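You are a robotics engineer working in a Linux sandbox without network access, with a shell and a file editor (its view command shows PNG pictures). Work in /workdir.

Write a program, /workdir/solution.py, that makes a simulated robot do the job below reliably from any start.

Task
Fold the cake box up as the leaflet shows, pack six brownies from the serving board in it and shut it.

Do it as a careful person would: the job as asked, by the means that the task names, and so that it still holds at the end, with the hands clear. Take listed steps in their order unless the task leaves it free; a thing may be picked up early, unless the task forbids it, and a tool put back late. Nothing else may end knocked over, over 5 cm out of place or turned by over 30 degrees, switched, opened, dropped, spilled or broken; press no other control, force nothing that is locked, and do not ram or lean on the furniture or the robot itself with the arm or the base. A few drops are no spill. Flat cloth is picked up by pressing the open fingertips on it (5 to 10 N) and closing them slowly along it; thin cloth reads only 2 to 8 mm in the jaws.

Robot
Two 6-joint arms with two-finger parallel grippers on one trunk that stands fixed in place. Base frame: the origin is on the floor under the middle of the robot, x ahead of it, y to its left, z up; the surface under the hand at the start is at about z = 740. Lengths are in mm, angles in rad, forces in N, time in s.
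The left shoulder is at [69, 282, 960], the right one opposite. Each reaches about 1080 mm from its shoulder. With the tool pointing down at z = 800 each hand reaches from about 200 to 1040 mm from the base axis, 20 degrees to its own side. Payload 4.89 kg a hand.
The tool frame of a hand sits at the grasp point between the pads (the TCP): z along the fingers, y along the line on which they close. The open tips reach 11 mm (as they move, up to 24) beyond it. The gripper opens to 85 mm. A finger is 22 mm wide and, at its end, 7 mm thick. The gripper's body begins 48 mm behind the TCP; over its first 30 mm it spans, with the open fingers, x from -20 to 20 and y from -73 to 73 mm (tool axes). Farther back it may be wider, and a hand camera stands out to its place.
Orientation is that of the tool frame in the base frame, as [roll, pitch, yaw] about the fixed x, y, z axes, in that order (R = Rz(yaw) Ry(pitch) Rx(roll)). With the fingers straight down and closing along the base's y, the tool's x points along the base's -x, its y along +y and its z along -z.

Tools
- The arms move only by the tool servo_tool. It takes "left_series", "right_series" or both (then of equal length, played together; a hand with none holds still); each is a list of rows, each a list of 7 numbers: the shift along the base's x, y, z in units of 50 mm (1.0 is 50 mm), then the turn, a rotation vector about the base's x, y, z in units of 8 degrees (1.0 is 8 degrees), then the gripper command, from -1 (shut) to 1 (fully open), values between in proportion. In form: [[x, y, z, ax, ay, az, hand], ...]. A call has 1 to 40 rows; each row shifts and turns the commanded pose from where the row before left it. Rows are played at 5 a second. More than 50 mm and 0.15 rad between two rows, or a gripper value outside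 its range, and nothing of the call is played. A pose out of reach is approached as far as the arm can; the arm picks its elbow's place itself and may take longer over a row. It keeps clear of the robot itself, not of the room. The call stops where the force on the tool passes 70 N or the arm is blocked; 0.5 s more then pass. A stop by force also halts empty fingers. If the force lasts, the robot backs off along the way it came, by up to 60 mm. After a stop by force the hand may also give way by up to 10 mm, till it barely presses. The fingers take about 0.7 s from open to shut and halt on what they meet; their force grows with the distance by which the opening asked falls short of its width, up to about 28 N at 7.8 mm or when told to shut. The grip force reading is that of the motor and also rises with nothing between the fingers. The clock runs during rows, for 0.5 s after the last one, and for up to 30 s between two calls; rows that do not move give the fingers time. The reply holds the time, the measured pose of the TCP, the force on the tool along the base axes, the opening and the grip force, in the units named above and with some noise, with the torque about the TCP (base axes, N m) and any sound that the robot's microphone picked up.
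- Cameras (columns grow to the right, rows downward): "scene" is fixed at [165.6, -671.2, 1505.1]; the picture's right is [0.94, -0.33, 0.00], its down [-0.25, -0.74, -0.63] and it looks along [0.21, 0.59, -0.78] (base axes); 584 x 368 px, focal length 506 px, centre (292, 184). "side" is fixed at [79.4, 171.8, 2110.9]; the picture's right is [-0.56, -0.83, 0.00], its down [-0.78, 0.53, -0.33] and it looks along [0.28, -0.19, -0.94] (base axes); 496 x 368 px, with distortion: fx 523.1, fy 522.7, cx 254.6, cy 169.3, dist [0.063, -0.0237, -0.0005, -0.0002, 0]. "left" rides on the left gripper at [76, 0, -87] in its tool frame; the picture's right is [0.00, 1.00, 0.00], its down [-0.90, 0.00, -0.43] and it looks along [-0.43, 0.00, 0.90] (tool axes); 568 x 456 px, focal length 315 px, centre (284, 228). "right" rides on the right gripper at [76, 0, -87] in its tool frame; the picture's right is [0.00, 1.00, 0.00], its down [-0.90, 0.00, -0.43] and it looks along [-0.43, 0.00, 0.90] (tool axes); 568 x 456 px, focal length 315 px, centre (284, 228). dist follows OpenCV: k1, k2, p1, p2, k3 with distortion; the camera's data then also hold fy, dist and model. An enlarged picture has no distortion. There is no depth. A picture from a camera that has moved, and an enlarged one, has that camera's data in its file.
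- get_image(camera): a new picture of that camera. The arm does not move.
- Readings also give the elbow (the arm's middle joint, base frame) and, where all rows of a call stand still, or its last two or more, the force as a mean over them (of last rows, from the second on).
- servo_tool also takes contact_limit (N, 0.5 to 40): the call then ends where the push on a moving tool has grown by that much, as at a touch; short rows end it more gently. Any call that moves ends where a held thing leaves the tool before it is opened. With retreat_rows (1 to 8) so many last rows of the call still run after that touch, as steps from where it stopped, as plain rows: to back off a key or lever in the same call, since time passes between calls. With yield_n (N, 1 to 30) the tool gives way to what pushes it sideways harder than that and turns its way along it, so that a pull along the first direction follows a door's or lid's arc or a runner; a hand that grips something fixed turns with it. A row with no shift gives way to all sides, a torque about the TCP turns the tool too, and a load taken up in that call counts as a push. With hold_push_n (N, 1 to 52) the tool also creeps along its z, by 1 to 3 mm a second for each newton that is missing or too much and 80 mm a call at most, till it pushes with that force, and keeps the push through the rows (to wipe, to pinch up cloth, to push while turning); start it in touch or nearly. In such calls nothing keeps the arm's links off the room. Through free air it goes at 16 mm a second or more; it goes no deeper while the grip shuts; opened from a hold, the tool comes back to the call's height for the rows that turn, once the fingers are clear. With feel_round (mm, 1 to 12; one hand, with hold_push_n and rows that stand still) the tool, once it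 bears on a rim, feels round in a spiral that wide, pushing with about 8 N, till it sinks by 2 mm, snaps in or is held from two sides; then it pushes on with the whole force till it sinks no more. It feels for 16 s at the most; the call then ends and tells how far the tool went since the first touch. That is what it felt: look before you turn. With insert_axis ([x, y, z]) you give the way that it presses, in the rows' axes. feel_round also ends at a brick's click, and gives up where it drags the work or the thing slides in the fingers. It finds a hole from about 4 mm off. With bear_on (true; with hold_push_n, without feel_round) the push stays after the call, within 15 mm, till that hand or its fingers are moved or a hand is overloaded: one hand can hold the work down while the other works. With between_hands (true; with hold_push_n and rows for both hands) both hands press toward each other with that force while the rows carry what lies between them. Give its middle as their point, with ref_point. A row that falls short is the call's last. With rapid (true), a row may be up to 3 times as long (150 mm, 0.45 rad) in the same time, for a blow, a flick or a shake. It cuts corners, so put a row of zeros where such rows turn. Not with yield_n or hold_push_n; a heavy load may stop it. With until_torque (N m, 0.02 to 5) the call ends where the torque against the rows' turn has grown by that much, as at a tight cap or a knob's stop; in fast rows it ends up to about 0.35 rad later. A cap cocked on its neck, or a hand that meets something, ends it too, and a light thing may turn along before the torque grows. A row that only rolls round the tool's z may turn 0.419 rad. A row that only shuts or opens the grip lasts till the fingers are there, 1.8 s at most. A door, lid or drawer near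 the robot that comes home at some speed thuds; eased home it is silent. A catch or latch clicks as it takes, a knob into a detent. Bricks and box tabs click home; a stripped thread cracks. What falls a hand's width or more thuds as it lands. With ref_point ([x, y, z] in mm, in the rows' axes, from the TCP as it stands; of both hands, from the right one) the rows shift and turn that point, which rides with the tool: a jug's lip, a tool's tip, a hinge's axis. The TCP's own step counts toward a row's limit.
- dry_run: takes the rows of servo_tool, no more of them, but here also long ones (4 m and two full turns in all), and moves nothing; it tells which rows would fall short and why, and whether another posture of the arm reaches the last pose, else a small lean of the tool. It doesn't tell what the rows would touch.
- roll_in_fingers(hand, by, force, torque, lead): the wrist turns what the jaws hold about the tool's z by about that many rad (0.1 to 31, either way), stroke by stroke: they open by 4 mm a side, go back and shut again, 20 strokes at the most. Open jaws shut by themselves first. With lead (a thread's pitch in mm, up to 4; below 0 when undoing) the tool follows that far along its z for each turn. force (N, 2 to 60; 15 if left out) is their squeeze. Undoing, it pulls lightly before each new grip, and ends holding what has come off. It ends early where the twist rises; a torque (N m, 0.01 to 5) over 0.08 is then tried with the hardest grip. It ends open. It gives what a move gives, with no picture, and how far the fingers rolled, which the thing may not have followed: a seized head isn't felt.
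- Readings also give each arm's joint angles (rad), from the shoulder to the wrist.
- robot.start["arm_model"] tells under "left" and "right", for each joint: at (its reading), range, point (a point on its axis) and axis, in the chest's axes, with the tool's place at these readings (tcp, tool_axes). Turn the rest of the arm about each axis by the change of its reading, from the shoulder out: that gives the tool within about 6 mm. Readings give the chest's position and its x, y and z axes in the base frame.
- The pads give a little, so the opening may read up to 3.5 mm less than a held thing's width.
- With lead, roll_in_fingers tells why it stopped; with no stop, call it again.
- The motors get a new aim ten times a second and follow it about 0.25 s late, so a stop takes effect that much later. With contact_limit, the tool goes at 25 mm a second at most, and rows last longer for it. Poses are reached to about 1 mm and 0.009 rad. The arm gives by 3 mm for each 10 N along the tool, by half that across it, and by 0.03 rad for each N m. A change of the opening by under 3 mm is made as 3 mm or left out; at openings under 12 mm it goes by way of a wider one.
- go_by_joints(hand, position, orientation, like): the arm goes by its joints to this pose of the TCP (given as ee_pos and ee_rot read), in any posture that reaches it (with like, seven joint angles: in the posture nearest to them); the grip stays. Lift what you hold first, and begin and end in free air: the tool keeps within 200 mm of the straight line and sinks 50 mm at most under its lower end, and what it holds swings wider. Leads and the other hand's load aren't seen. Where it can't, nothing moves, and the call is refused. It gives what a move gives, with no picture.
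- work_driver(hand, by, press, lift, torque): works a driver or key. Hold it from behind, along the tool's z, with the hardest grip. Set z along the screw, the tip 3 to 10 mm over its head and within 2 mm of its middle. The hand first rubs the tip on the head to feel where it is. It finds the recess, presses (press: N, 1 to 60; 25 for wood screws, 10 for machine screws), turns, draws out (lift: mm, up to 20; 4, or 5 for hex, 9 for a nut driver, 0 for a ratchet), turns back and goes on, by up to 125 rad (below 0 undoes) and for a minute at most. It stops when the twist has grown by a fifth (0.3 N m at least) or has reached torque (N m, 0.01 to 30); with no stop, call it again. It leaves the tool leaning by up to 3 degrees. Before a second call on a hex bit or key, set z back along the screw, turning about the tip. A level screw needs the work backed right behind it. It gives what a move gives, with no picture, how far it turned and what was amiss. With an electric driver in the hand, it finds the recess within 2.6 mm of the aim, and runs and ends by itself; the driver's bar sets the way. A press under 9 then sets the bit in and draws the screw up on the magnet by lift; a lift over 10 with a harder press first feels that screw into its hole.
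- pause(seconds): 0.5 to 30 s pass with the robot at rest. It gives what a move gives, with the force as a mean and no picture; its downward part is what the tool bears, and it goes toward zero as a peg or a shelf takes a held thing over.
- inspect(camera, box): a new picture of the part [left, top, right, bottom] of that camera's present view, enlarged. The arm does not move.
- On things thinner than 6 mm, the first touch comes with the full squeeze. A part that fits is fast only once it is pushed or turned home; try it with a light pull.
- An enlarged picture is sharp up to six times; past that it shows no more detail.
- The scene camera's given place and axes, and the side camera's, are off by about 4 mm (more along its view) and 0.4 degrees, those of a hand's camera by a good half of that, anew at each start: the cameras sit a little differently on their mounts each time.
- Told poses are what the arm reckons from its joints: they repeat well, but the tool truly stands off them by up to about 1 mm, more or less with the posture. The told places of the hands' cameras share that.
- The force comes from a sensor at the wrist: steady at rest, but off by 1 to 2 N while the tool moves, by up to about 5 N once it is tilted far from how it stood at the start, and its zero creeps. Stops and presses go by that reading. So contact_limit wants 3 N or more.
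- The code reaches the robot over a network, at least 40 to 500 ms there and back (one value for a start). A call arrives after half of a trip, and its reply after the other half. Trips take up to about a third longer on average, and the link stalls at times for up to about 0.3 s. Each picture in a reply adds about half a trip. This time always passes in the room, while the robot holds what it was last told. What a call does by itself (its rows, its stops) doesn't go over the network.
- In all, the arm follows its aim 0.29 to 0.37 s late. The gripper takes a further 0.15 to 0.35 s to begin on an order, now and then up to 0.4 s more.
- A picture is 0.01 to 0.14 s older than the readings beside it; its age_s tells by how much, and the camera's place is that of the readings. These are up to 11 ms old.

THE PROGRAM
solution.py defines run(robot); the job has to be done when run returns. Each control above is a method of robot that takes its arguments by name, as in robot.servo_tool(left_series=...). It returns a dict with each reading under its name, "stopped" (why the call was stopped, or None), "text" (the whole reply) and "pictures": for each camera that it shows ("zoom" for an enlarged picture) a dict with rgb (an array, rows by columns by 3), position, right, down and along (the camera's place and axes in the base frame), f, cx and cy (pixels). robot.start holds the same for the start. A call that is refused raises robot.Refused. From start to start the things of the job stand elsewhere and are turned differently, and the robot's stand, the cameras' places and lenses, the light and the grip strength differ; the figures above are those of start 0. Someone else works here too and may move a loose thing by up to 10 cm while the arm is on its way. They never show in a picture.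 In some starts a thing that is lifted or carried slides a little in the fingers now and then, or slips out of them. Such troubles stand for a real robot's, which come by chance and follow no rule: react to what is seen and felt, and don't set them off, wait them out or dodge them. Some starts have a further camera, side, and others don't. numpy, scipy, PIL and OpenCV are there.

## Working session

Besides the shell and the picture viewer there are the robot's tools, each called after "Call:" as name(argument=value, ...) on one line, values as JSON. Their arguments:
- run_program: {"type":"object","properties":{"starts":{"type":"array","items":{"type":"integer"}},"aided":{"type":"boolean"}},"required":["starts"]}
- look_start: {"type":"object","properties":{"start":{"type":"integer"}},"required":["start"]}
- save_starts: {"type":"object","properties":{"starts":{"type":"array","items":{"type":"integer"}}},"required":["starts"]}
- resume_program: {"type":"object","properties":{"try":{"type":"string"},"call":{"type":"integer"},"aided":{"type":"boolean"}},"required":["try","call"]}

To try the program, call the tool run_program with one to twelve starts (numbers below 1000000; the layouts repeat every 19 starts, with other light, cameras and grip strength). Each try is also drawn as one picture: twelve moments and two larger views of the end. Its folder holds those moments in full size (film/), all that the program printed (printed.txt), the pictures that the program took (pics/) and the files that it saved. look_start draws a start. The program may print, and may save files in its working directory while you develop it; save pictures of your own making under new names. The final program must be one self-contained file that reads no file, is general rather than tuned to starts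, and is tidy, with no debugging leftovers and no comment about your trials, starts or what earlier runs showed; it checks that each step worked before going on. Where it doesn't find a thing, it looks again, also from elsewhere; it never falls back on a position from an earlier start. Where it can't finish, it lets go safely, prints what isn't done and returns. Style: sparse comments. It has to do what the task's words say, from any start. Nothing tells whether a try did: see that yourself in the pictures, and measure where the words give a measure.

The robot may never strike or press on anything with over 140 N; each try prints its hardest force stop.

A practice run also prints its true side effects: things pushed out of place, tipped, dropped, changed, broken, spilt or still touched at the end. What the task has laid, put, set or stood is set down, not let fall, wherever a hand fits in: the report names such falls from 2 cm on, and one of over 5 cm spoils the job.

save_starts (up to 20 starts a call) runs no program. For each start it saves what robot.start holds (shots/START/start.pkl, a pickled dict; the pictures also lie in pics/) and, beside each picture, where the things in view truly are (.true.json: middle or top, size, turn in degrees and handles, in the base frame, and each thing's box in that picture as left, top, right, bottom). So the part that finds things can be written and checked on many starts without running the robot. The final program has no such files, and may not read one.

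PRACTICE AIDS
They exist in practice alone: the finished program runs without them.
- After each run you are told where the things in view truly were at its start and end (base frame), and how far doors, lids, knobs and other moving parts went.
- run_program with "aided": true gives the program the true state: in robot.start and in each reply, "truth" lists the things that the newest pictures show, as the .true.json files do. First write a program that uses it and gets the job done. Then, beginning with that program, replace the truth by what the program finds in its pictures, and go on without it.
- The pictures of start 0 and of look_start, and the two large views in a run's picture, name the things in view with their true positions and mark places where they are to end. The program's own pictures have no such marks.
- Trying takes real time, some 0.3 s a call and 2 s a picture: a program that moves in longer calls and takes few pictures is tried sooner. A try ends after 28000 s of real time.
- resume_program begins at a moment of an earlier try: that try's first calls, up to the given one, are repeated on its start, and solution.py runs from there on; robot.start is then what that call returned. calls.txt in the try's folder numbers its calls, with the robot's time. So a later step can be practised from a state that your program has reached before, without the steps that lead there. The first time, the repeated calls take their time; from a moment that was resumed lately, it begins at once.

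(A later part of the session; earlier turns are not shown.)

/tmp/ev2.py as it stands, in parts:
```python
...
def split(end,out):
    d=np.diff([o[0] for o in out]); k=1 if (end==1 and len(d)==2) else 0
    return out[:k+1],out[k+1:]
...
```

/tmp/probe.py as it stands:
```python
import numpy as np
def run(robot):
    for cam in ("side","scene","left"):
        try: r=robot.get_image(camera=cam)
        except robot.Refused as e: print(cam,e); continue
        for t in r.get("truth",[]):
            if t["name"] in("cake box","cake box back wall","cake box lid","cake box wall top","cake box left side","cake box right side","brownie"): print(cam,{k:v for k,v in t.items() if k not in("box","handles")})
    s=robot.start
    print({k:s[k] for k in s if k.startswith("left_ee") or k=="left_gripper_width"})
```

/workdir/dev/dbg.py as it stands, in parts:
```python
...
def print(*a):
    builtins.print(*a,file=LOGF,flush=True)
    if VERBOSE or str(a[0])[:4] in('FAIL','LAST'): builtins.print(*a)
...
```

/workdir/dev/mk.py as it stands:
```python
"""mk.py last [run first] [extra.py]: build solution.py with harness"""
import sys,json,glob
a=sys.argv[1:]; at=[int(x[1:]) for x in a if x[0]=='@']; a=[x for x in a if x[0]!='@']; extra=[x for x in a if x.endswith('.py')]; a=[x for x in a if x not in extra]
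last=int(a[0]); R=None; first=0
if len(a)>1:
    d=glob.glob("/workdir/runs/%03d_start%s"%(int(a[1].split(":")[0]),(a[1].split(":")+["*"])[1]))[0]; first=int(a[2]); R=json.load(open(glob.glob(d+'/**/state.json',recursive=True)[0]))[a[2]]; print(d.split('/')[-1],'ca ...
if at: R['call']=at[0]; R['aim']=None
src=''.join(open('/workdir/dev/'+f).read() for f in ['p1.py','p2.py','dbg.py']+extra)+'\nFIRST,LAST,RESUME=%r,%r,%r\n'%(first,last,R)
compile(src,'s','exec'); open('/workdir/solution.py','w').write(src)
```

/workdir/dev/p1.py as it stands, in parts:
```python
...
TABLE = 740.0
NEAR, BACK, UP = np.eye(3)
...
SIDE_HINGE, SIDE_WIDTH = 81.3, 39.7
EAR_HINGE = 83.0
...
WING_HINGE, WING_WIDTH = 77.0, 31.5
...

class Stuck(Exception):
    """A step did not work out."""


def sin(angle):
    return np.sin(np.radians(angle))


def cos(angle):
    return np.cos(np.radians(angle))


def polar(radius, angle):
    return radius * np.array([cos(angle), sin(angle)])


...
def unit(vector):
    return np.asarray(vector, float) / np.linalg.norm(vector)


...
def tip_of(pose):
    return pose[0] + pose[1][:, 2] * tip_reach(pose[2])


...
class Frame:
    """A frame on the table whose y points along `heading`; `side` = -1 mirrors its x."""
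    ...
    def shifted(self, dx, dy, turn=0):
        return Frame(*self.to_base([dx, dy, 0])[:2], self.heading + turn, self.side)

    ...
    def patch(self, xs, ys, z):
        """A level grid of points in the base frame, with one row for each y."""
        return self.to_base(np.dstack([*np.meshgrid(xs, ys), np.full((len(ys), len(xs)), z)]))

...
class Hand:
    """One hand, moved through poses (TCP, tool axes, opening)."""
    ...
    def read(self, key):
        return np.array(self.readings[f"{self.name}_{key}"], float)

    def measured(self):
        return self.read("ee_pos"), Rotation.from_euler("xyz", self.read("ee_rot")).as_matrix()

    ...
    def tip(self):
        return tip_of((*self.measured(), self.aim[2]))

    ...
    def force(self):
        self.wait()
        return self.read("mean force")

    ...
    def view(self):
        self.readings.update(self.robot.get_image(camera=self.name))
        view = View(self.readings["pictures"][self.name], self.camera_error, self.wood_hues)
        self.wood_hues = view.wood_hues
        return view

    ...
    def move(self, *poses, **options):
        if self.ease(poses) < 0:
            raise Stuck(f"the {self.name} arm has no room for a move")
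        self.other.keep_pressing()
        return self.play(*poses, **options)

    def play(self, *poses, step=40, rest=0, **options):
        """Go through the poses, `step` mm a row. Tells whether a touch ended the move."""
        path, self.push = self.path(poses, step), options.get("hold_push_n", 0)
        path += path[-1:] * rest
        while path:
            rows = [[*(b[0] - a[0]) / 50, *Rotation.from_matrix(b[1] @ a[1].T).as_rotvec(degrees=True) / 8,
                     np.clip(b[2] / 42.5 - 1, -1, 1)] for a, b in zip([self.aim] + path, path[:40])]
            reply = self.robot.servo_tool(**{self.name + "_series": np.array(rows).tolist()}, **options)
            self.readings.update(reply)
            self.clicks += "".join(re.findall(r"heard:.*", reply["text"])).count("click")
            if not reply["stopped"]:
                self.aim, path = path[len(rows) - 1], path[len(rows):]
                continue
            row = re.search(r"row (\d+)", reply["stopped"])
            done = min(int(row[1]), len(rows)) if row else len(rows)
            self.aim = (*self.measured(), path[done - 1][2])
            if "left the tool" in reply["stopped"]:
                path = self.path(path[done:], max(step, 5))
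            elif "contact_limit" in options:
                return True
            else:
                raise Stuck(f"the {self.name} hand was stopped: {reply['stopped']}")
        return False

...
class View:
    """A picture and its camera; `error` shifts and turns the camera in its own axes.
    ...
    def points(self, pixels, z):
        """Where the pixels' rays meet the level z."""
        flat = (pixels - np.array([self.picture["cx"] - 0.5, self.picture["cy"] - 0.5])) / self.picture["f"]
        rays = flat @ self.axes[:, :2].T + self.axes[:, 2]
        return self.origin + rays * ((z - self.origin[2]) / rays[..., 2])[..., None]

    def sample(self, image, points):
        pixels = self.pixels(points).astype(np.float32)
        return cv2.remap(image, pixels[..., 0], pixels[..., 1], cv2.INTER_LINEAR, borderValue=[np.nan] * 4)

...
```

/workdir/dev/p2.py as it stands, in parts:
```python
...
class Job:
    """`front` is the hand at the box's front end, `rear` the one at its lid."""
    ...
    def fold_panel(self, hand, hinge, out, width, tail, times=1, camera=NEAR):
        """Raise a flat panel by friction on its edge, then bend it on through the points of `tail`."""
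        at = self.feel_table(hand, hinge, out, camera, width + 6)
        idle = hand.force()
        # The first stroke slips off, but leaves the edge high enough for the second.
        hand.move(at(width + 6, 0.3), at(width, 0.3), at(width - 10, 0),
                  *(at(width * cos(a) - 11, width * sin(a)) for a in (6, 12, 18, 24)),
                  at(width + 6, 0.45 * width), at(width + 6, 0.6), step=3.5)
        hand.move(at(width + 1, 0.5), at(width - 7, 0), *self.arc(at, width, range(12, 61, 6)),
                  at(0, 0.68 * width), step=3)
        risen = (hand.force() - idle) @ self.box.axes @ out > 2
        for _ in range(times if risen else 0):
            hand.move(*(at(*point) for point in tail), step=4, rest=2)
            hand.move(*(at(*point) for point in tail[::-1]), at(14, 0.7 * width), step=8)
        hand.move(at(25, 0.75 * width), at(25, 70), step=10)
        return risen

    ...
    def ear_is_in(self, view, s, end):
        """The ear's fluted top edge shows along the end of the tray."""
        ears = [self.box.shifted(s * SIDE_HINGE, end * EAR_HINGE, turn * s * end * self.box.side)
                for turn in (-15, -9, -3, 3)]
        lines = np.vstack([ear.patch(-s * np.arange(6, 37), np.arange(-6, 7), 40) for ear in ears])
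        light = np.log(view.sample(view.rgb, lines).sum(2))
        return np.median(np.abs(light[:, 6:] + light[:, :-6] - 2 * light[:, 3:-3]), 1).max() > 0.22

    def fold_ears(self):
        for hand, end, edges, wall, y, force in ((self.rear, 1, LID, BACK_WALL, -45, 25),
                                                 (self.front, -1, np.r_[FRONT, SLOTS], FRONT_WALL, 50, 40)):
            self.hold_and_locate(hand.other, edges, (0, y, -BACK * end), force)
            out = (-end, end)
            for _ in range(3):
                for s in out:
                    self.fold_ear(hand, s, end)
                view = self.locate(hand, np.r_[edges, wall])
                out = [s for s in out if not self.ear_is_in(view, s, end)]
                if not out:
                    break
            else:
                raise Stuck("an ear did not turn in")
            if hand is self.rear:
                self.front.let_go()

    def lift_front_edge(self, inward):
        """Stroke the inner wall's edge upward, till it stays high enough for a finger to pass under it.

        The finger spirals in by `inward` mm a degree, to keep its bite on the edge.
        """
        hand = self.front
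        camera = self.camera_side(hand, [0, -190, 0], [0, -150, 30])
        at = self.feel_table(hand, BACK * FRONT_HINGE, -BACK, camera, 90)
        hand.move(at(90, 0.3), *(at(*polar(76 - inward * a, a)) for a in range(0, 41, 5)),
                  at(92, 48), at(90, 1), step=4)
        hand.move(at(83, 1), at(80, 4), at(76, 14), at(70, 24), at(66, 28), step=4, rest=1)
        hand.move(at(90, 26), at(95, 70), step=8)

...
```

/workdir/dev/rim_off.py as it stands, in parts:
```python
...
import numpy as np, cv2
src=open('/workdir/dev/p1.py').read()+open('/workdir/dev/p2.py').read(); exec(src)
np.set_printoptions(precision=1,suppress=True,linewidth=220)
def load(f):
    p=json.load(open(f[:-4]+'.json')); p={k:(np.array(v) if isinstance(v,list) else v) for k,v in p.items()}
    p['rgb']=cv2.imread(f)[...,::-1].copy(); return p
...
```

```bash
cd /workdir && cat >> /tmp/ev2.py <<'E'
print()
def flute(a):
    L=np.log(a.sum(3))[:,4:17]
    return np.nanmax(np.median(np.abs(L[...,6:]+L[...,:-6]-2*L[...,3:-3]),2))
def part(ch,gap,x1,q=50):
    def f(a):
        L=np.log(a[:,:,:x1]@ch); ys=np.arange(5,16)
        return np.nanmax(np.percentile(np.abs(L[:,ys+gap]+L[:,ys-gap]-2*L[:,ys]),q,axis=2))
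    return f
def hpart(gap,x1,q=50):
    def f(a):
        L=np.log(a[:,:,:x1,2]/a[:,:,:x1,0]); ys=np.arange(5,16)
        return np.nanmax(np.percentile(L[:,ys+gap]+L[:,ys-gap]-2*L[:,ys],q,axis=2))
    return f
F={'flute':flute,'b3_10':part(blue,3,10),'b4_10':part(blue,4,10),'b4_31q':part(blue,4,31,15),'h3_10':hpart(3,10),'h4_10':hpart(4,10),'h4_31q':hpart(4,31,15),'h4_25q':hpart(4,25,20),'h5_10':hpart(5,10)}
for name,f in F.items():
    txt=name.ljust(6)
    for e in (1,-1):
        P,N=[],[]
        for run,end,out in data:
            if end!=e: continue
            n,p=split(end,out)
            for s in (1,-1):
                N+=[f(o[2][s]) for o in n]; P+=[(f(o[2][s]),o[1],s) for o in p]
        P.sort()
        txt+=' | P %s N %s'%(np.round([P[i][0] for i in [0,1,2,3,5,20]],2),np.round(np.sort(N)[::-1][[0,1,2,5,20]],2))
        if name=='h4_10': print([(round(float(p[0]),2),)+p[1:] for p in P[:4]])
    print(txt)
E
python /tmp/ev2.py | sed -n '13,$p'
```

```text
flute  | P [0.15 0.16 0.18 0.19 0.22 0.44] N [0.14 0.12 0.11 0.1  0.09] | P [0.1  0.1  0.1  0.15 0.22 0.36] N [0.48 0.45 0.27 0.23 0.18]
b3_10  | P [0.4  0.44 0.45 0.45 0.47 0.67] N [0.43 0.37 0.36 0.32 0.25] | P [0.3  0.38 0.38 0.39 0.41 0.52] N [0.36 0.35 0.33 0.33 0.28]
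b4_10  | P [0.31 0.43 0.43 0.45 0.49 0.63] N [0.45 0.42 0.39 0.34 0.29] | P [0.35 0.37 0.38 0.38 0.42 0.53] N [0.45 0.39 0.39 0.36 0.33]
b4_31q | P [0.19 0.2  0.21 0.22 0.23 0.29] N [0.22 0.21 0.21 0.19 0.16] | P [0.08 0.13 0.14 0.17 0.22 0.29] N [0.38 0.37 0.3  0.29 0.26]
h3_10  | P [0.14 0.17 0.18 0.19 0.2  0.29] N [0.09 0.08 0.08 0.07 0.06] | P [0.14 0.15 0.17 0.2  0.21 0.27] N [0.07 0.06 0.06 0.06 0.05]
[(0.14, 'runs/134_start206/pics/130_left.png', -1), (0.17, 'runs/134_start209/pics/141_right.png', -1), (0.17, 'runs/189_start5033/pics/141_right.png', -1), (0.18, 'runs/215_start359/pics/137_right.png', -1)]
[(0.18, 'runs/183_start330/pics/155_right.png', -1), (0.19, 'runs/174_start315/pics/170_left.png', -1), (0.19, 'runs/189_start5042/pics/168_right.png', -1), (0.22, 'runs/174_start315/pics/161_left.png', -1)]
h4_10  | P [0.14 0.17 0.17 0.18 0.2  0.27] N [0.09 0.09 0.09 0.08 0.06] | P [0.18 0.19 0.19 0.22 0.23 0.32] N [0.07 0.06 0.06 0.06 0.05]
h4_31q | P [0.03 0.06 0.11 0.12 0.13 0.18] N [0.02 0.02 0.02 0.01 0.01] | P [-0.03 -0.03 -0.02 -0.    0.14  0.23] N [0.05 0.04 0.04 0.04 0.03]
h4_25q | P [0.1  0.12 0.13 0.14 0.15 0.19] N [0.03 0.03 0.02 0.02 0.01] | P [-0.02 -0.02 -0.02  0.    0.18  0.26] N [0.06 0.05 0.05 0.05 0.03]
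h5_10  | P [0.11 0.17 0.2  0.2  0.21 0.26] N [0.09 0.09 0.08 0.08 0.06] | P [0.17 0.22 0.23 0.23 0.23 0.34] N [0.08 0.07 0.07 0.06 0.05]
```

```bash
cd /workdir && cat > /tmp/ev3.py <<'E'
exec(open('/tmp/ev2.py').read().split('def ridge')[0])
def hpart(gap,x0,x1,h,agg=np.median,turns=slice(None)):
    def f(a):
        L=np.log(a[turns,:,x0:x1,2]/a[turns,:,x0:x1,0]); ys=np.arange(10-h,11+h)
        return np.nanmax(agg(L[:,ys+gap]+L[:,ys-gap]-2*L[:,ys],axis=2))
    return f
F={(g,x0,x1,h,ag.__name__,t.stop):hpart(g,x0,x1,h,ag,t) for g in (3,4) for x0,x1 in ((0,10),(0,13),(2,13),(0,16)) for h in (4,6) for ag in (np.mean,) for t in (slice(0,4),slice(1,2))}
for name,f in F.items():
    txt=str(name).ljust(30)
    for e in (1,-1):
        P,N=[],[]
        for run,end,out in data:
            if end!=e: continue
            n,p=split(end,out)
            for s in (1,-1):
                N+=[f(o[2][s]) for o in n]; P+=[f(o[2][s]) for o in p]
        txt+=' | P %s N %s'%(np.round(np.sort(P)[[0,1,3,20]],2),np.round(np.sort(N)[::-1][[0,1,20]],2))
    print(txt)
E
python /tmp/ev3.py
```

```text
(3, 0, 10, 4, 'mean', 4)       | P [0.15 0.19 0.2  0.29] N [0.08 0.08 0.06] | P [0.07 0.12 0.17 0.3 ] N [0.07 0.06 0.05]
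(3, 0, 10, 4, 'mean', 2)       | P [0.04 0.11 0.17 0.26] N [0.08 0.08 0.05] | P [0.04 0.05 0.16 0.29] N [0.06 0.05 0.04]
(3, 0, 10, 6, 'mean', 4)       | P [0.15 0.19 0.2  0.29] N [0.09 0.08 0.06] | P [0.13 0.16 0.22 0.3 ] N [0.07 0.06 0.05]
(3, 0, 10, 6, 'mean', 2)       | P [0.15 0.17 0.19 0.28] N [0.08 0.08 0.05] | P [0.04 0.05 0.16 0.29] N [0.06 0.06 0.04]
(3, 0, 13, 4, 'mean', 4)       | P [0.14 0.19 0.2  0.3 ] N [0.09 0.08 0.06] | P [0.03 0.05 0.17 0.3 ] N [0.14 0.12 0.06]
(3, 0, 13, 4, 'mean', 2)       | P [0.04 0.12 0.18 0.27] N [0.08 0.08 0.05] | P [0.03 0.03 0.14 0.29] N [0.07 0.06 0.04]
(3, 0, 13, 6, 'mean', 4)       | P [0.14 0.19 0.2  0.3 ] N [0.09 0.09 0.06] | P [0.08 0.14 0.2  0.3 ] N [0.15 0.14 0.08]
(3, 0, 13, 6, 'mean', 2)       | P [0.13 0.18 0.19 0.29] N [0.09 0.09 0.05] | P [0.03 0.03 0.14 0.29] N [0.14 0.1  0.05]
(3, 2, 13, 4, 'mean', 4)       | P [0.15 0.17 0.19 0.3 ] N [0.09 0.09 0.06] | P [0.02 0.05 0.07 0.32] N [0.17 0.14 0.08]
(3, 2, 13, 4, 'mean', 2)       | P [0.04 0.1  0.15 0.29] N [0.09 0.09 0.05] | P [0.01 0.01 0.03 0.3 ] N [0.08 0.07 0.04]
(3, 2, 13, 6, 'mean', 4)       | P [0.15 0.18 0.19 0.3 ] N [0.11 0.1  0.06] | P [0.12 0.18 0.23 0.32] N [0.18 0.17 0.1 ]
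(3, 2, 13, 6, 'mean', 2)       | P [0.15 0.15 0.17 0.29] N [0.11 0.1  0.05] | P [0.01 0.03 0.06 0.3 ] N [0.17 0.12 0.06]
(3, 0, 16, 4, 'mean', 4)       | P [0.21 0.22 0.23 0.31] N [0.08 0.08 0.05] | P [0.02 0.03 0.14 0.31] N [0.28 0.24 0.15]
(3, 0, 16, 4, 'mean', 2)       | P [0.04 0.17 0.19 0.28] N [0.07 0.07 0.04] | P [0.02 0.02 0.11 0.3 ] N [0.05 0.05 0.04]
(3, 0, 16, 6, 'mean', 4)       | P [0.21 0.22 0.23 0.31] N [0.09 0.08 0.05] | P [0.04 0.09 0.22 0.31] N [0.32 0.26 0.17]
(3, 0, 16, 6, 'mean', 2)       | P [0.17 0.22 0.23 0.3 ] N [0.09 0.07 0.04] | P [0.02 0.03 0.11 0.3 ] N [0.23 0.15 0.08]
(4, 0, 10, 4, 'mean', 4)       | P [0.16 0.17 0.18 0.26] N [0.09 0.08 0.05] | P [0.14 0.18 0.19 0.34] N [0.07 0.07 0.05]
(4, 0, 10, 4, 'mean', 2)       | P [0.04 0.07 0.15 0.24] N [0.09 0.07 0.05] | P [0.01 0.03 0.03 0.32] N [0.06 0.06 0.04]
(4, 0, 10, 6, 'mean', 4)       | P [0.16 0.17 0.18 0.28] N [0.1  0.08 0.05] | P [0.18 0.19 0.24 0.34] N [0.07 0.07 0.05]
(4, 0, 10, 6, 'mean', 2)       | P [0.15 0.17 0.17 0.26] N [0.09 0.07 0.05] | P [0.08 0.12 0.18 0.32] N [0.06 0.06 0.05]
(4, 0, 13, 4, 'mean', 4)       | P [0.17 0.18 0.2  0.29] N [0.1  0.09 0.05] | P [0.05 0.08 0.19 0.34] N [0.16 0.16 0.07]
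(4, 0, 13, 4, 'mean', 2)       | P [0.04 0.09 0.16 0.25] N [0.08 0.08 0.04] | P [-0.    0.02  0.03  0.33] N [0.08 0.07 0.04]
(4, 0, 13, 6, 'mean', 4)       | P [0.17 0.18 0.2  0.29] N [0.1  0.09 0.05] | P [0.13 0.21 0.22 0.35] N [0.16 0.16 0.09]
(4, 0, 13, 6, 'mean', 2)       | P [0.16 0.17 0.17 0.27] N [0.1  0.09 0.05] | P [0.03 0.04 0.09 0.33] N [0.16 0.14 0.07]
(4, 2, 13, 4, 'mean', 4)       | P [0.18 0.19 0.19 0.29] N [0.1  0.09 0.05] | P [0.01 0.05 0.21 0.36] N [0.19 0.18 0.08]
(4, 2, 13, 4, 'mean', 2)       | P [0.04 0.09 0.17 0.24] N [0.08 0.08 0.04] | P [-0.    0.02  0.03  0.34] N [0.09 0.08 0.05]
(4, 2, 13, 6, 'mean', 4)       | P [0.19 0.19 0.19 0.29] N [0.1  0.1  0.05] | P [0.15 0.23 0.26 0.36] N [0.19 0.18 0.11]
(4, 2, 13, 6, 'mean', 2)       | P [0.17 0.17 0.18 0.27] N [0.1  0.1  0.05] | P [0.   0.04 0.08 0.34] N [0.19 0.17 0.08]
(4, 0, 16, 4, 'mean', 4)       | P [0.19 0.22 0.24 0.32] N [0.09 0.07 0.04] | P [0.03 0.03 0.14 0.37] N [0.28 0.27 0.16]
(4, 0, 16, 4, 'mean', 2)       | P [0.04 0.15 0.18 0.27] N [0.07 0.06 0.04] | P [0.   0.01 0.02 0.35] N [0.07 0.06 0.04]
(4, 0, 16, 6, 'mean', 4)       | P [0.2  0.22 0.24 0.32] N [0.09 0.07 0.04] | P [0.06 0.14 0.23 0.37] N [0.3  0.29 0.18]
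(4, 0, 16, 6, 'mean', 2)       | P [0.2  0.2  0.23 0.32] N [0.09 0.07 0.04] | P [0.02 0.03 0.07 0.35] N [0.26 0.25 0.12]
```

```bash
cd /workdir && python - <<'E'
s=open('dev/p2.py').read()
old=s[s.index('        """The ear\'s fluted top edge shows'):s.index('    def fold_ears(self):')]
new='''        """The ear's cut edge shows as a brown line along the end of the tray."""
        ears = [self.box.shifted(s * SIDE_HINGE, end * EAR_HINGE, turn * s * end * self.box.side)
                for turn in (-15, -9, -3, 3)]
        rgb = np.array([view.sample(view.rgb, ear.patch(-s * np.arange(6, 16), np.arange(-10, 11), 40))
                        for ear in ears])
        hue = np.log(rgb[..., 2] / rgb[..., 0]).mean(2)
        return (hue[:, 8:] + hue[:, :-8] - 2 * hue[:, 4:-4]).max() > 0.125

'''
open('dev/p2.py','w').write(s.replace(old,new))
E
cat > /tmp/ev4.py <<'E'
exec(open("/workdir/dev/rim_off.py").read().split("if __name__")[0]); import pickle
data=pickle.load(open('/tmp/ear_d.p','rb'))
j=Job.__new__(Job); bad=[0,0,0,0]
for run,end,out in data:
    k=1 if (end==1 and len(out)==3) else 0
    for i,o in enumerate(out):
        r=o[4]; v=View(load(r[1]),np.zeros(6),r[2]); j.box=Frame(*r[3])
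        for s in (1,-1): bad[2*(i>k)+int(j.ear_is_in(v,s,end))]+=1
print('out:no,yes  in:no,yes',bad)
E
python /tmp/ev4.py
cat dev/p1.py > solution.py; cat >> solution.py <<'E'

def run(robot):
    rd=dict(robot.start); hands=[Hand(robot,n,rd) for n in ('left','right')]
    hands[0].other,hands[1].other=hands[::-1]; h=hands[1]
    np.set_printoptions(precision=1,suppress=True)
    print(h.tip(),h.aim[1],h.read('joint angles'),h.arm.points[0],hands[0].read('contact_force'),h.read('contact_force'))
    h.aim=(*h.measured(),0); print(h.tip())
    o=h.aim; out=unit(o[1][:,0]*(1,1,0)); 
    if out[1]<0: out=-out
    print(out)
    z0=h.tip()[2]
    def at(r,z): return (o[0]+out*(r-37.5)+UP*(z-0.6),o[1],0)
    for r,z in ((35,.55),(32.5,.5),(30,.33),(27,.17),(24.5,0),(24,1.9),(23,5)):
        try: h.play(at(r,z),step=3)
        except Stuck as e: print(e)
        print(r,z,'tip r %.1f z %.2f'%((h.tip()-tip_of(o))@out+37.5,h.tip()[2]-TABLE),'F out %.1f z %.1f'%(h.read('contact_force')@out,h.read('contact_force')[2]),hands[0].read('contact_force'))
E
```

```text
out:no,yes  in:no,yes [424, 0, 0, 432]
```

Call:
resume_program(try="216_start372", call=213)

```text
start 372: the program ran to its end; ended at 603 s after 7 calls; force stops 0; side effects: brownie box lid is still touched; picture: runs/217_start372/film.png
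truly, at the start (base frame, mm): cake box middle [423.0, -108.0, 741.0], turned -147.0 degrees; brownie middle [634.0, 180.0, 759.0], turned -83.0 degrees; cake box inside top [424.0, -109.0, 743.0], turned -147.0 degrees; brownie middle [664.0, -178.0, 759.0], turned -84.0 degrees; brownie middle [648.0, -35.0, 759.0], turned -81.0 degrees; brownie middle [649.0, 37.0, 759.0], turned -85.0 degrees; brownie middle [656.0, -107.0, 759.0], turned -88.0 degrees; brownie middle [642.0, 109.0, 759.0], turned -90.0 degrees; cake box lid flap middle [590.0, -361.0, 741.0], turned to 0.0 degrees (shut 90.0, open 0.0); cake box left lid wing middle [615.0, -233.0, 741.0], turned to 0.0 degrees (shut 90.0, open 0.0); cake box lid middle [537.0, -281.0, 741.0], turned to 0.0 degrees (shut 90.0, open 0.0); snowman head middle [653.0, 413.0, 767.0], turned -90.0 degrees; cake box right lid wing middle [462.0, -334.0, 741.0], turned to 0.0 degrees (shut 90.0, open 0.0); cake box left front ear middle [448.0, 37.0, 741.0], turned to 0.0 degrees (shut 90.0, open 0.0); cake box left back ear middle [565.0, -140.0, 741.0], turned to 0.0 degrees (shut 90.0, open 0.0); serving board middle [651.0, 1.0, 744.0], turned -86.0 degrees
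truly, at the end (base frame, mm): cake box middle [458.0, -22.0, 791.0], turned -175.0 degrees; brownie middle [634.0, 180.0, 759.0], turned -83.0 degrees; cake box inside top [458.0, -24.0, 792.0], turned -175.0 degrees; brownie middle [664.0, -178.0, 759.0], turned -84.0 degrees; brownie middle [648.0, -35.0, 759.0], turned -81.0 degrees; brownie middle [649.0, 37.0, 759.0], turned -85.0 degrees; brownie middle [656.0, -107.0, 759.0], turned -88.0 degrees; brownie middle [642.0, 109.0, 759.0], turned -90.0 degrees; cake box back wall middle [465.0, -112.0, 741.0], turned to 35.0 degrees (shut 90.0, open 0.0); cake box right lid wing middle [382.0, -222.0, 742.0], turned to 3.6 degrees (shut 90.0, open 0.0); cake box lid middle [473.0, -212.0, 741.0], turned to 0.3 degrees (shut 90.0, open 0.0); cake box right back ear middle [405.0, -108.0, 758.0], turned to 83.0 degrees (shut 90.0, open 0.0); cake box left back ear middle [524.0, -98.0, 758.0], turned to 83.4 degrees (shut 90.0, open 0.0); cake box left lid wing middle [549.0, -209.0, 756.0], turned to 94.1 degrees (shut 90.0, open 0.0); cake box right side middle [377.0, -39.0, 807.0], turned to 88.9 degrees (shut 90.0, open 0.0); cake box left side middle [540.0, -26.0, 807.0], turned to 89.1 degrees (shut 90.0, open 0.0)
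truly, parts that move: cake box lid flap turns from 90 (shut) to 0 (open) degrees: 0 at the start, 0 to 0.2 on the way, 0.2 at the end; cake box left lid wing turns from 90 (shut) to 0 (open) degrees: 0 at the start, 0 to 172 on the way, 94.1 at the end; cake box lid turns from 90 (shut) to 0 (open) degrees: 0 at the start, -0.4 to 0.8 on the way, 0.3 at the end; cake box right lid wing turns from 90 (shut) to 0 (open) degrees: 0 at the start, 0 to 3.6 on the way, 3.6 at the end; cake box left front ear turns from 90 (shut) to 0 (open) degrees: 0 at the start, -43.4 to 153.7 on the way, 89.5 at the end; cake box left back ear turns from 90 (shut) to 0 (open) degrees: 0 at the start, -43.4 to 159.5 on the way, 83.4 at the end; cake box back wall turns from 90 (shut) to 0 (open) degrees: -0 at the start, -0.3 to 89.2 on the way, 35 at the end; cake box right back ear turns from 90 (shut) to 0 (open) degrees: 0 at the start, -29.7 to 155.4 on the way, 83 at the end
[ 345.3 -236.1  741.3] [[-1.  -0.1 -0. ]
 [-0.1  1.  -0. ]
 [ 0.  -0.  -1. ]] [0.2 0.2 0.  2.6 2.8 1.6 0.1] [  59.5 -419.8  960. ] [-0.2  1.9 48.3] [-0.1 -0.2  0.2]
[ 345.3 -236.1  741.3]
[ 1.   0.1 -0. ]
35 0.55 tip r 35.2 z 0.90 F out -1.1 z -0.4 [ 0.4  1.8 47.9]
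32.5 0.5 tip r 32.7 z 0.30 F out -0.8 z -0.7 [ 0.6  2.1 47.9]
30 0.33 tip r 30.2 z 0.60 F out -0.7 z -0.9 [ 0.1  1.7 47.8]
27 0.17 tip r 26.8 z 0.20 F out 0.4 z 2.2 [-0.1  2.5 48.5]
24.5 0 tip r 24.7 z 0.20 F out 0.5 z 1.2 [ 0.3  2.3 47.9]
24 1.9 tip r 24.2 z 1.20 F out -0.9 z -0.8 [ 0.5  1.9 47.7]
23 5 tip r 22.8 z 5.00 F out -0.2 z -0.9 [ 0.1  2.5 48.6]
```

```bash
cd /workdir && sed -i 's/if out\[1\]<0: out=-out/if out[0]>0: out=-out/' solution.py && cp solution.py /tmp/probe.py
```

```text
(no output)
```

Call:
resume_program(try="216_start372", call=213)

```text
start 372: the program ran to its end; ended at 603 s after 7 calls; force stops 0; side effects: brownie box lid is still touched; brownie box right dust is still touched; picture: runs/218_start372/film.png
truly, at the start (base frame, mm): cake box middle [423.0, -108.0, 741.0], turned -147.0 degrees; brownie middle [634.0, 180.0, 759.0], turned -83.0 degrees; cake box inside top [424.0, -109.0, 743.0], turned -147.0 degrees; brownie middle [664.0, -178.0, 759.0], turned -84.0 degrees; brownie middle [648.0, -35.0, 759.0], turned -81.0 degrees; brownie middle [649.0, 37.0, 759.0], turned -85.0 degrees; brownie middle [656.0, -107.0, 759.0], turned -88.0 degrees; brownie middle [642.0, 109.0, 759.0], turned -90.0 degrees; cake box lid flap middle [590.0, -361.0, 741.0], turned to 0.0 degrees (shut 90.0, open 0.0); cake box left lid wing middle [615.0, -233.0, 741.0], turned to 0.0 degrees (shut 90.0, open 0.0); cake box lid middle [537.0, -281.0, 741.0], turned to 0.0 degrees (shut 90.0, open 0.0); snowman head middle [653.0, 413.0, 767.0], turned -90.0 degrees; cake box right lid wing middle [462.0, -334.0, 741.0], turned to 0.0 degrees (shut 90.0, open 0.0); cake box left front ear middle [448.0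, 37.0, 741.0], turned to 0.0 degrees (shut 90.0, open 0.0); cake box left back ear middle [565.0, -140.0, 741.0], turned to 0.0 degrees (shut 90.0, open 0.0); serving board middle [651.0, 1.0, 744.0], turned -86.0 degrees
truly, at the end (base frame, mm): cake box middle [458.0, -22.0, 791.0], turned -175.0 degrees; brownie middle [634.0, 180.0, 759.0], turned -83.0 degrees; brownie middle [664.0, -178.0, 759.0], turned -84.0 degrees; brownie middle [648.0, -35.0, 759.0], turned -81.0 degrees; brownie middle [649.0, 37.0, 759.0], turned -85.0 degrees; brownie middle [656.0, -107.0, 759.0], turned -88.0 degrees; brownie middle [642.0, 109.0, 759.0], turned -90.0 degrees; cake box right lid wing middle [382.0, -222.0, 744.0], turned to 9.0 degrees (shut 90.0, open 0.0); cake box back wall middle [465.0, -112.0, 741.0], turned to 35.0 degrees (shut 90.0, open 0.0); cake box lid middle [473.0, -212.0, 741.0], turned to 0.3 degrees (shut 90.0, open 0.0); cake box right back ear middle [405.0, -108.0, 758.0], turned to 83.0 degrees (shut 90.0, open 0.0); cake box left back ear middle [524.0, -98.0, 758.0], turned to 83.4 degrees (shut 90.0, open 0.0); cake box left lid wing middle [549.0, -209.0, 756.0], turned to 94.1 degrees (shut 90.0, open 0.0); cake box lid flap middle [481.0, -309.0, 742.0], turned to 0.2 degrees (shut 90.0, open 0.0); cake box right side middle [377.0, -39.0, 807.0], turned to 88.9 degrees (shut 90.0, open 0.0); cake box left side middle [540.0, -26.0, 807.0], turned to 89.1 degrees (shut 90.0, open 0.0)
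truly, parts that move: cake box lid flap turns from 90 (shut) to 0 (open) degrees: 0 at the start, 0 to 0.2 on the way, 0.2 at the end; cake box left lid wing turns from 90 (shut) to 0 (open) degrees: 0 at the start, 0 to 94.1 on the way, 94.1 at the end; cake box lid turns from 90 (shut) to 0 (open) degrees: 0 at the start, 0 to 0.3 on the way, 0.3 at the end; cake box right lid wing turns from 90 (shut) to 0 (open) degrees: 0 at the start, 0 to 9 on the way, 9 at the end; cake box left front ear turns from 90 (shut) to 0 (open) degrees: 0 at the start, 0 to 0 on the way, 0 at the end; cake box left back ear turns from 90 (shut) to 0 (open) degrees: 0 at the start, 0 to 83.4 on the way, 83.4 at the end; cake box back wall turns from 90 (shut) to 0 (open) degrees: 35 at the start, 35 to 35 on the way, 35 at the end; cake box right back ear turns from 90 (shut) to 0 (open) degrees: 83.1 at the start, 83 to 83.1 on the way, 83 at the end
[ 345.3 -236.1  741.3] [[-1.  -0.1 -0. ]
 [-0.1  1.  -0. ]
 [ 0.  -0.  -1. ]] [0.2 0.2 0.  2.6 2.8 1.6 0.1] [  59.5 -419.8  960. ] [-0.2  1.9 48.3] [-0.1 -0.2  0.2]
[ 345.3 -236.1  741.3]
[-1.  -0.1  0. ]
35 0.55 tip r 34.8 z 0.90 F out 1.6 z 0.3 [ 0.3  2.  48.3]
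32.5 0.5 tip r 32.5 z 0.60 F out 1.2 z -1.0 [ 0.6  1.7 47.5]
30 0.33 tip r 30.1 z 0.00 F out 0.9 z -0.6 [ 0.5  1.5 47.3]
27 0.17 tip r 27.3 z 0.10 F out 1.2 z 0.6 [ 0.5  1.8 47.8]
24.5 0 tip r 27.2 z 0.20 F out 9.7 z 4.1 [ 0.9  2.2 47.6]
24 1.9 tip r 27.1 z 0.60 F out 9.0 z -1.3 [ 0.8  1.9 47.7]
23 5 tip r 27.0 z 3.20 F out 9.5 z -2.8 [ 0.8  2.  47.9]
```

```bash
cd /workdir && cat dev/p1.py > solution.py; cat >> solution.py <<'E'
DZ=0.6
def run(robot):
    rd=dict(robot.start); hands=[Hand(robot,n,rd) for n in ('left','right')]
    hands[0].other,hands[1].other=hands[::-1]; hand=h=hands[1]
    h.aim=(*h.measured(),0); o=h.aim; out=unit(o[1][:,0]*(1,1,0))
    if out[0]>0: out=-out
    width=WING_WIDTH
    def at(r,z): return (o[0]+out*(r-37.5)+UP*(z-3+DZ),o[1],0)
    def arc(at, width, angles):
        return [at(width * cos(a) - 7 * min(1, (90 - a) / 50), width * (sin(a) - 0.1) - 1.5) for a in angles]
    print(h.tip()[2]-TABLE); idle=h.force()
    hand.move(at(width + 6, 0.3), at(width, 0.3), at(width - 10, 0),
                  *(at(width * cos(a) - 11, width * sin(a)) for a in (6, 12, 18, 24)),
                  at(width + 6, 0.45 * width), at(width + 6, 0.6), step=3.5)
    hand.move(at(width + 1, 0.5), at(width - 7, 0), *arc(at, width, range(12, 61, 6)), at(0, 0.68 * width), step=3)
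    print((h.force()-idle)@out)
E
```

```text
(no output)
```

Call:
resume_program(try="216_start372", call=212)

```text
start 372: the program ran to its end; ended at 603 s after 4 calls; force stops 0; side effects: brownie box lid is still touched; brownie box right dust is still touched; picture: runs/219_start372/film.png
truly, at the start (base frame, mm): cake box middle [423.0, -108.0, 741.0], turned -147.0 degrees; brownie middle [634.0, 180.0, 759.0], turned -83.0 degrees; cake box inside top [424.0, -109.0, 743.0], turned -147.0 degrees; brownie middle [664.0, -178.0, 759.0], turned -84.0 degrees; brownie middle [648.0, -35.0, 759.0], turned -81.0 degrees; brownie middle [649.0, 37.0, 759.0], turned -85.0 degrees; brownie middle [656.0, -107.0, 759.0], turned -88.0 degrees; brownie middle [642.0, 109.0, 759.0], turned -90.0 degrees; cake box lid flap middle [590.0, -361.0, 741.0], turned to 0.0 degrees (shut 90.0, open 0.0); cake box left lid wing middle [615.0, -233.0, 741.0], turned to 0.0 degrees (shut 90.0, open 0.0); cake box lid middle [537.0, -281.0, 741.0], turned to 0.0 degrees (shut 90.0, open 0.0); snowman head middle [653.0, 413.0, 767.0], turned -90.0 degrees; cake box right lid wing middle [462.0, -334.0, 741.0], turned to 0.0 degrees (shut 90.0, open 0.0); cake box left front ear middle [448.0, 37.0, 741.0], turned to 0.0 degrees (shut 90.0, open 0.0); cake box left back ear middle [565.0, -140.0, 741.0], turned to 0.0 degrees (shut 90.0, open 0.0); serving board middle [651.0, 1.0, 744.0], turned -86.0 degrees
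truly, at the end (base frame, mm): cake box middle [458.0, -22.0, 791.0], turned -175.0 degrees; brownie middle [634.0, 180.0, 759.0], turned -83.0 degrees; cake box inside top [458.0, -24.0, 792.0], turned -175.0 degrees; brownie middle [664.0, -178.0, 759.0], turned -84.0 degrees; brownie middle [648.0, -35.0, 759.0], turned -81.0 degrees; brownie middle [649.0, 37.0, 759.0], turned -85.0 degrees; brownie middle [656.0, -107.0, 759.0], turned -88.0 degrees; brownie middle [642.0, 109.0, 759.0], turned -90.0 degrees; cake box right lid wing middle [395.0, -221.0, 756.0], turned to 82.6 degrees (shut 90.0, open 0.0); cake box back wall middle [465.0, -112.0, 741.0], turned to 34.9 degrees (shut 90.0, open 0.0); cake box lid middle [473.0, -212.0, 741.0], turned to 0.3 degrees (shut 90.0, open 0.0); cake box right back ear middle [405.0, -108.0, 758.0], turned to 83.0 degrees (shut 90.0, open 0.0); cake box left back ear middle [524.0, -98.0, 758.0], turned to 83.3 degrees (shut 90.0, open 0.0); cake box left lid wing middle [549.0, -209.0, 756.0], turned to 94.1 degrees (shut 90.0, open 0.0); cake box lid flap middle [481.0, -309.0, 742.0], turned to 0.3 degrees (shut 90.0, open 0.0); cake box right side middle [377.0, -39.0, 807.0], turned to 88.9 degrees (shut 90.0, open 0.0)
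truly, parts that move: cake box lid flap turns from 90 (shut) to 0 (open) degrees: 0 at the start, 0 to 0.3 on the way, 0.3 at the end; cake box left lid wing turns from 90 (shut) to 0 (open) degrees: 0 at the start, 0 to 172 on the way, 94.1 at the end; cake box lid turns from 90 (shut) to 0 (open) degrees: 0 at the start, -0.4 to 0.8 on the way, 0.3 at the end; cake box right lid wing turns from 90 (shut) to 0 (open) degrees: 0 at the start, 0 to 82.6 on the way, 82.6 at the end; cake box left front ear turns from 90 (shut) to 0 (open) degrees: 0 at the start, -43.4 to 153.7 on the way, 89.5 at the end; cake box left back ear turns from 90 (shut) to 0 (open) degrees: 0 at the start, -43.4 to 159.5 on the way, 83.3 at the end; cake box back wall turns from 90 (shut) to 0 (open) degrees: -0 at the start, -0.3 to 89.2 on the way, 34.9 at the end; cake box right back ear turns from 90 (shut) to 0 (open) degrees: 0 at the start, -29.7 to 155.4 on the way, 83 at the end
3.0000774579814333
6.404022310872662
```

```bash
cd /workdir && python - <<'E'
p=open('dev/p1.py').read()
p=p.replace('''class Stuck(Exception):
    """A step did not work out."""
''','''class Stuck(Exception):
    """A step did not work out."""


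class Jammed(Stuck):
    """The robot stopped a move."""
''')
p=p.replace('raise Stuck(f"the {self.name} hand was stopped:','raise Jammed(f"the {self.name} hand was stopped:')
open('dev/p1.py','w').write(p)
s=open('dev/p2.py').read()
old=s[s.index("        # The first stroke slips off"):s.index("        risen = (hand.force() - idle)")]
new='''        try:
            # The first stroke slips off, but leaves the edge high enough for the second.
            hand.move(at(width + 6, 0.3), at(width, 0.3), at(width - 10, 0.3),
                      *(at(width * cos(a) - 11, width * sin(a)) for a in (6, 12, 18, 24)),
                      at(width + 6, 0.45 * width), at(width + 6, 0.6), step=3.5)
            hand.move(at(width + 1, 0.5), at(width - 7, 0.3), *self.arc(at, width, range(12, 61, 6)),
                      at(0, 0.68 * width), step=3)
        except Jammed:
            hand.move(at(width + 6, 12), at(width + 6, 70), step=8)
            return False
'''
s=s.replace(old,new)
old=s[s.index("        hand.move(at(90, 0.3), *(at(*polar(76"):s.index("        hand.move(at(90, 26), at(95, 70), step=8)")]
new='''        with suppress(Jammed):
            hand.move(at(90, 0.3), *(at(*polar(76 - inward * a, a)) for a in range(0, 41, 5)),
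                      at(92, 48), at(90, 1), step=4)
            hand.move(at(83, 1), at(80, 4), at(76, 14), at(70, 24), at(66, 28), step=4, rest=1)
'''
s=s.replace(old,new)
open('dev/p2.py','w').write(s)
E
cat dev/e_s5.py; cat dev/dbg.py | head -70
```

```text
def _p(*a): builtins.print(*a,end='; ')
_kp=Hand.keep_pressing
def _kp2(h):
    if h.push and h.read('contact_force')[2]<h.push/2: _p('LAPSE',h.robot.n,h.read('contact_force'))
    _kp(h)
Hand.keep_pressing=_kp2
after(Job,'fold_panel',lambda j,r,*a:_p('panel',r))
def _ft(j,r,hand,hinge,out,camera,clear):
    p=r(clear,0); _p('feel d%.0f lev%.2f'%(np.linalg.norm((p[0]-hand.arm.points[0])[:2]),tip_of(p)[2]-TABLE))
after(Job,'feel_table',_ft)


# ---- harness
np.set_printoptions(precision=1,suppress=True,linewidth=220)
import builtins
LOGF=open('log.txt','w')
def print(*a):
    builtins.print(*a,file=LOGF,flush=True)
    if VERBOSE or str(a[0])[:4] in('FAIL','LAST'): builtins.print(*a)
VERBOSE=False
SH={'left':'L','right':'R','side':'s','front':'f','back':'b','ear':'e','wall':'w','top':'top','inner':'in','lid':'lid','wing':'wg','flap':'flap'}
class Spy:
    def __init__(s,robot,n): s.r=robot; s.n=n; s.start=dict(robot.start); s.Refused=robot.Refused; s.T={}; s.now={}; s.br=[]; s.note(robot.start); s.maxf=0
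    def note(s,r):
        t=r.get('truth')
        if t:
            s.now={o['name']:o for o in t}; s.T.update(s.now); s.br=[o for o in t if o['name']=='brownie']
        s.last=r; s.t=r.get('time',s.__dict__.get('t',0))
    def __getattr__(s,k):
        def f(**a):
            r=getattr(s.r,k)(**a); s.n+=1; s.note(r)
            if r.get('stopped') and 'as much as was asked' not in r['stopped']: print('  STOP',s.n,r['stopped'][:110])
            for h in re.findall(r'heard:.*',r.get('text','')): print('  ',s.n,h[:60])
            return r
        return f
    def angles(s): return ' '.join('%s=%.0f'%(''.join(SH[w] for w in k[9:].split()),v['now']) for k,v in sorted(s.now.items()) if 'now' in v and 'cake' in k and abs(v['now'])>.5)
    def err(s,F):
        b=s.T.get('cake box')
        if not b: return ''
        c=np.array([*b['centre'][:2],740.]); d=F.from_base(c)[:2]+[0,86.6*(cos(b['tilt'])-1)]
        return '%s %.1f'%(d,wrap(b['yaw']+90-F.heading))
def after(cls,name,fn):
    old=getattr(cls,name)
    def new(self,*a,**k):
        r=old(self,*a,**k); fn(self,r,*a); return r
    setattr(cls,name,new)
after(Job,'locate',lambda j,r,h,e,*y:print('  loc',j.robot.n,h.name[0],j.robot.err(j.box),'f%.0f'%firmness(e,find_edges(r,j.box,e,2)[0]),j.robot.angles()))
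after(Job,'calibrate',lambda j,r,h,y:print('  cal',h.name[0],h.camera_error[:3],np.degrees(h.camera_error[3:])*10,j.robot.err(j.box)))
after(Job,'fold_panel',lambda j,r,*a:print('  panel',j.robot.n,r,j.robot.angles()))
after(Job,'fold_ear',lambda j,r,*a:print('  ear',j.robot.n,j.robot.angles()))
def fr(F): return (round(float(F.origin[0]),2),round(float(F.origin[1]),2),round(float(F.heading),2),int(F.side))
def state(j): return dict(box=fr(j.box),board=fr(j.board),headroom=j.headroom,err=[np.round(h.camera_error,5).tolist() for h in j.hands],hues=[np.round(h.wood_hues,3).tolist() for h in j.hands],aim=[[np.round(h.aim[0],2).tolist(),np.round(Rotation.from_matrix(h.aim[1]).as_rotvec(),5).tolist(),round(float(h.aim[2]),1)] for h in j.hands])
def run(robot):
    import traceback,json
    spy=Spy(robot,RESUME['call'] if RESUME else 0)
    if RESUME: spy.start.update(spy.pause(seconds=0.5)); spy.start['arm_model']=RESUME['arm']
    j=Job(spy)
    if RESUME:
        j.box,j.board,j.headroom=Frame(*RESUME['box']),Frame(*RESUME['board']),RESUME['headroom']
        j.front,j.rear=j.hands if j.box.side>0 else j.hands[::-1]
        for h,e in zip(j.hands,RESUME['err']): h.camera_error=np.array(e)
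        for h,e in zip(j.hands,RESUME.get('hues',[])): h.wood_hues=e
        for h,a in zip(j.hands,RESUME['aim'] or []): h.aim=(np.array(a[0]),rotation(a[1]),a[2])
    S={}
    try:
        for k,(name,step) in enumerate(j.steps()):
            if FIRST<=k<=LAST:
                step(); print('LAST' if k==LAST else 'DONE',k,name,'call',spy.n,'t%.0f'%spy.t,spy.angles()); S[k+1]=dict(state(j),call=spy.n,arm=spy.start['arm_model'])
    except Exception as e:
        print('FAIL',repr(e),'call',spy.n,spy.angles(),[(f.name,f.lineno) for f in traceback.extract_tb(e.__traceback__) if f.name not in('new','run')])
    json.dump(S,open('state.json','w'))
```

```bash
cd /workdir && cat > dev/e_jam.py <<'E'
exec_=None
_old_ft=Job.feel_table; _cnt=[]
def _ft_low(j,hand,hinge,out,camera,clear):
    at=_old_ft(j,hand,hinge,out,camera,clear); _cnt.append(clear)
    if (clear==90 and _cnt.count(90)==1) or (clear==WING_WIDTH+6 and _cnt.count(clear)==2):
        return lambda r,z: at(r,z-30*(z<0.55))
    return at
Job.feel_table=_ft_low
E
python dev/mk.py 5 dev/e_jam.py 2>/dev/null || python dev/mk.py 5 e_jam.py e_s5.py; tail -3 solution.py
```

```text
after(Job,'feel_table',_ft)

FIRST,LAST,RESUME=0,5,None
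```

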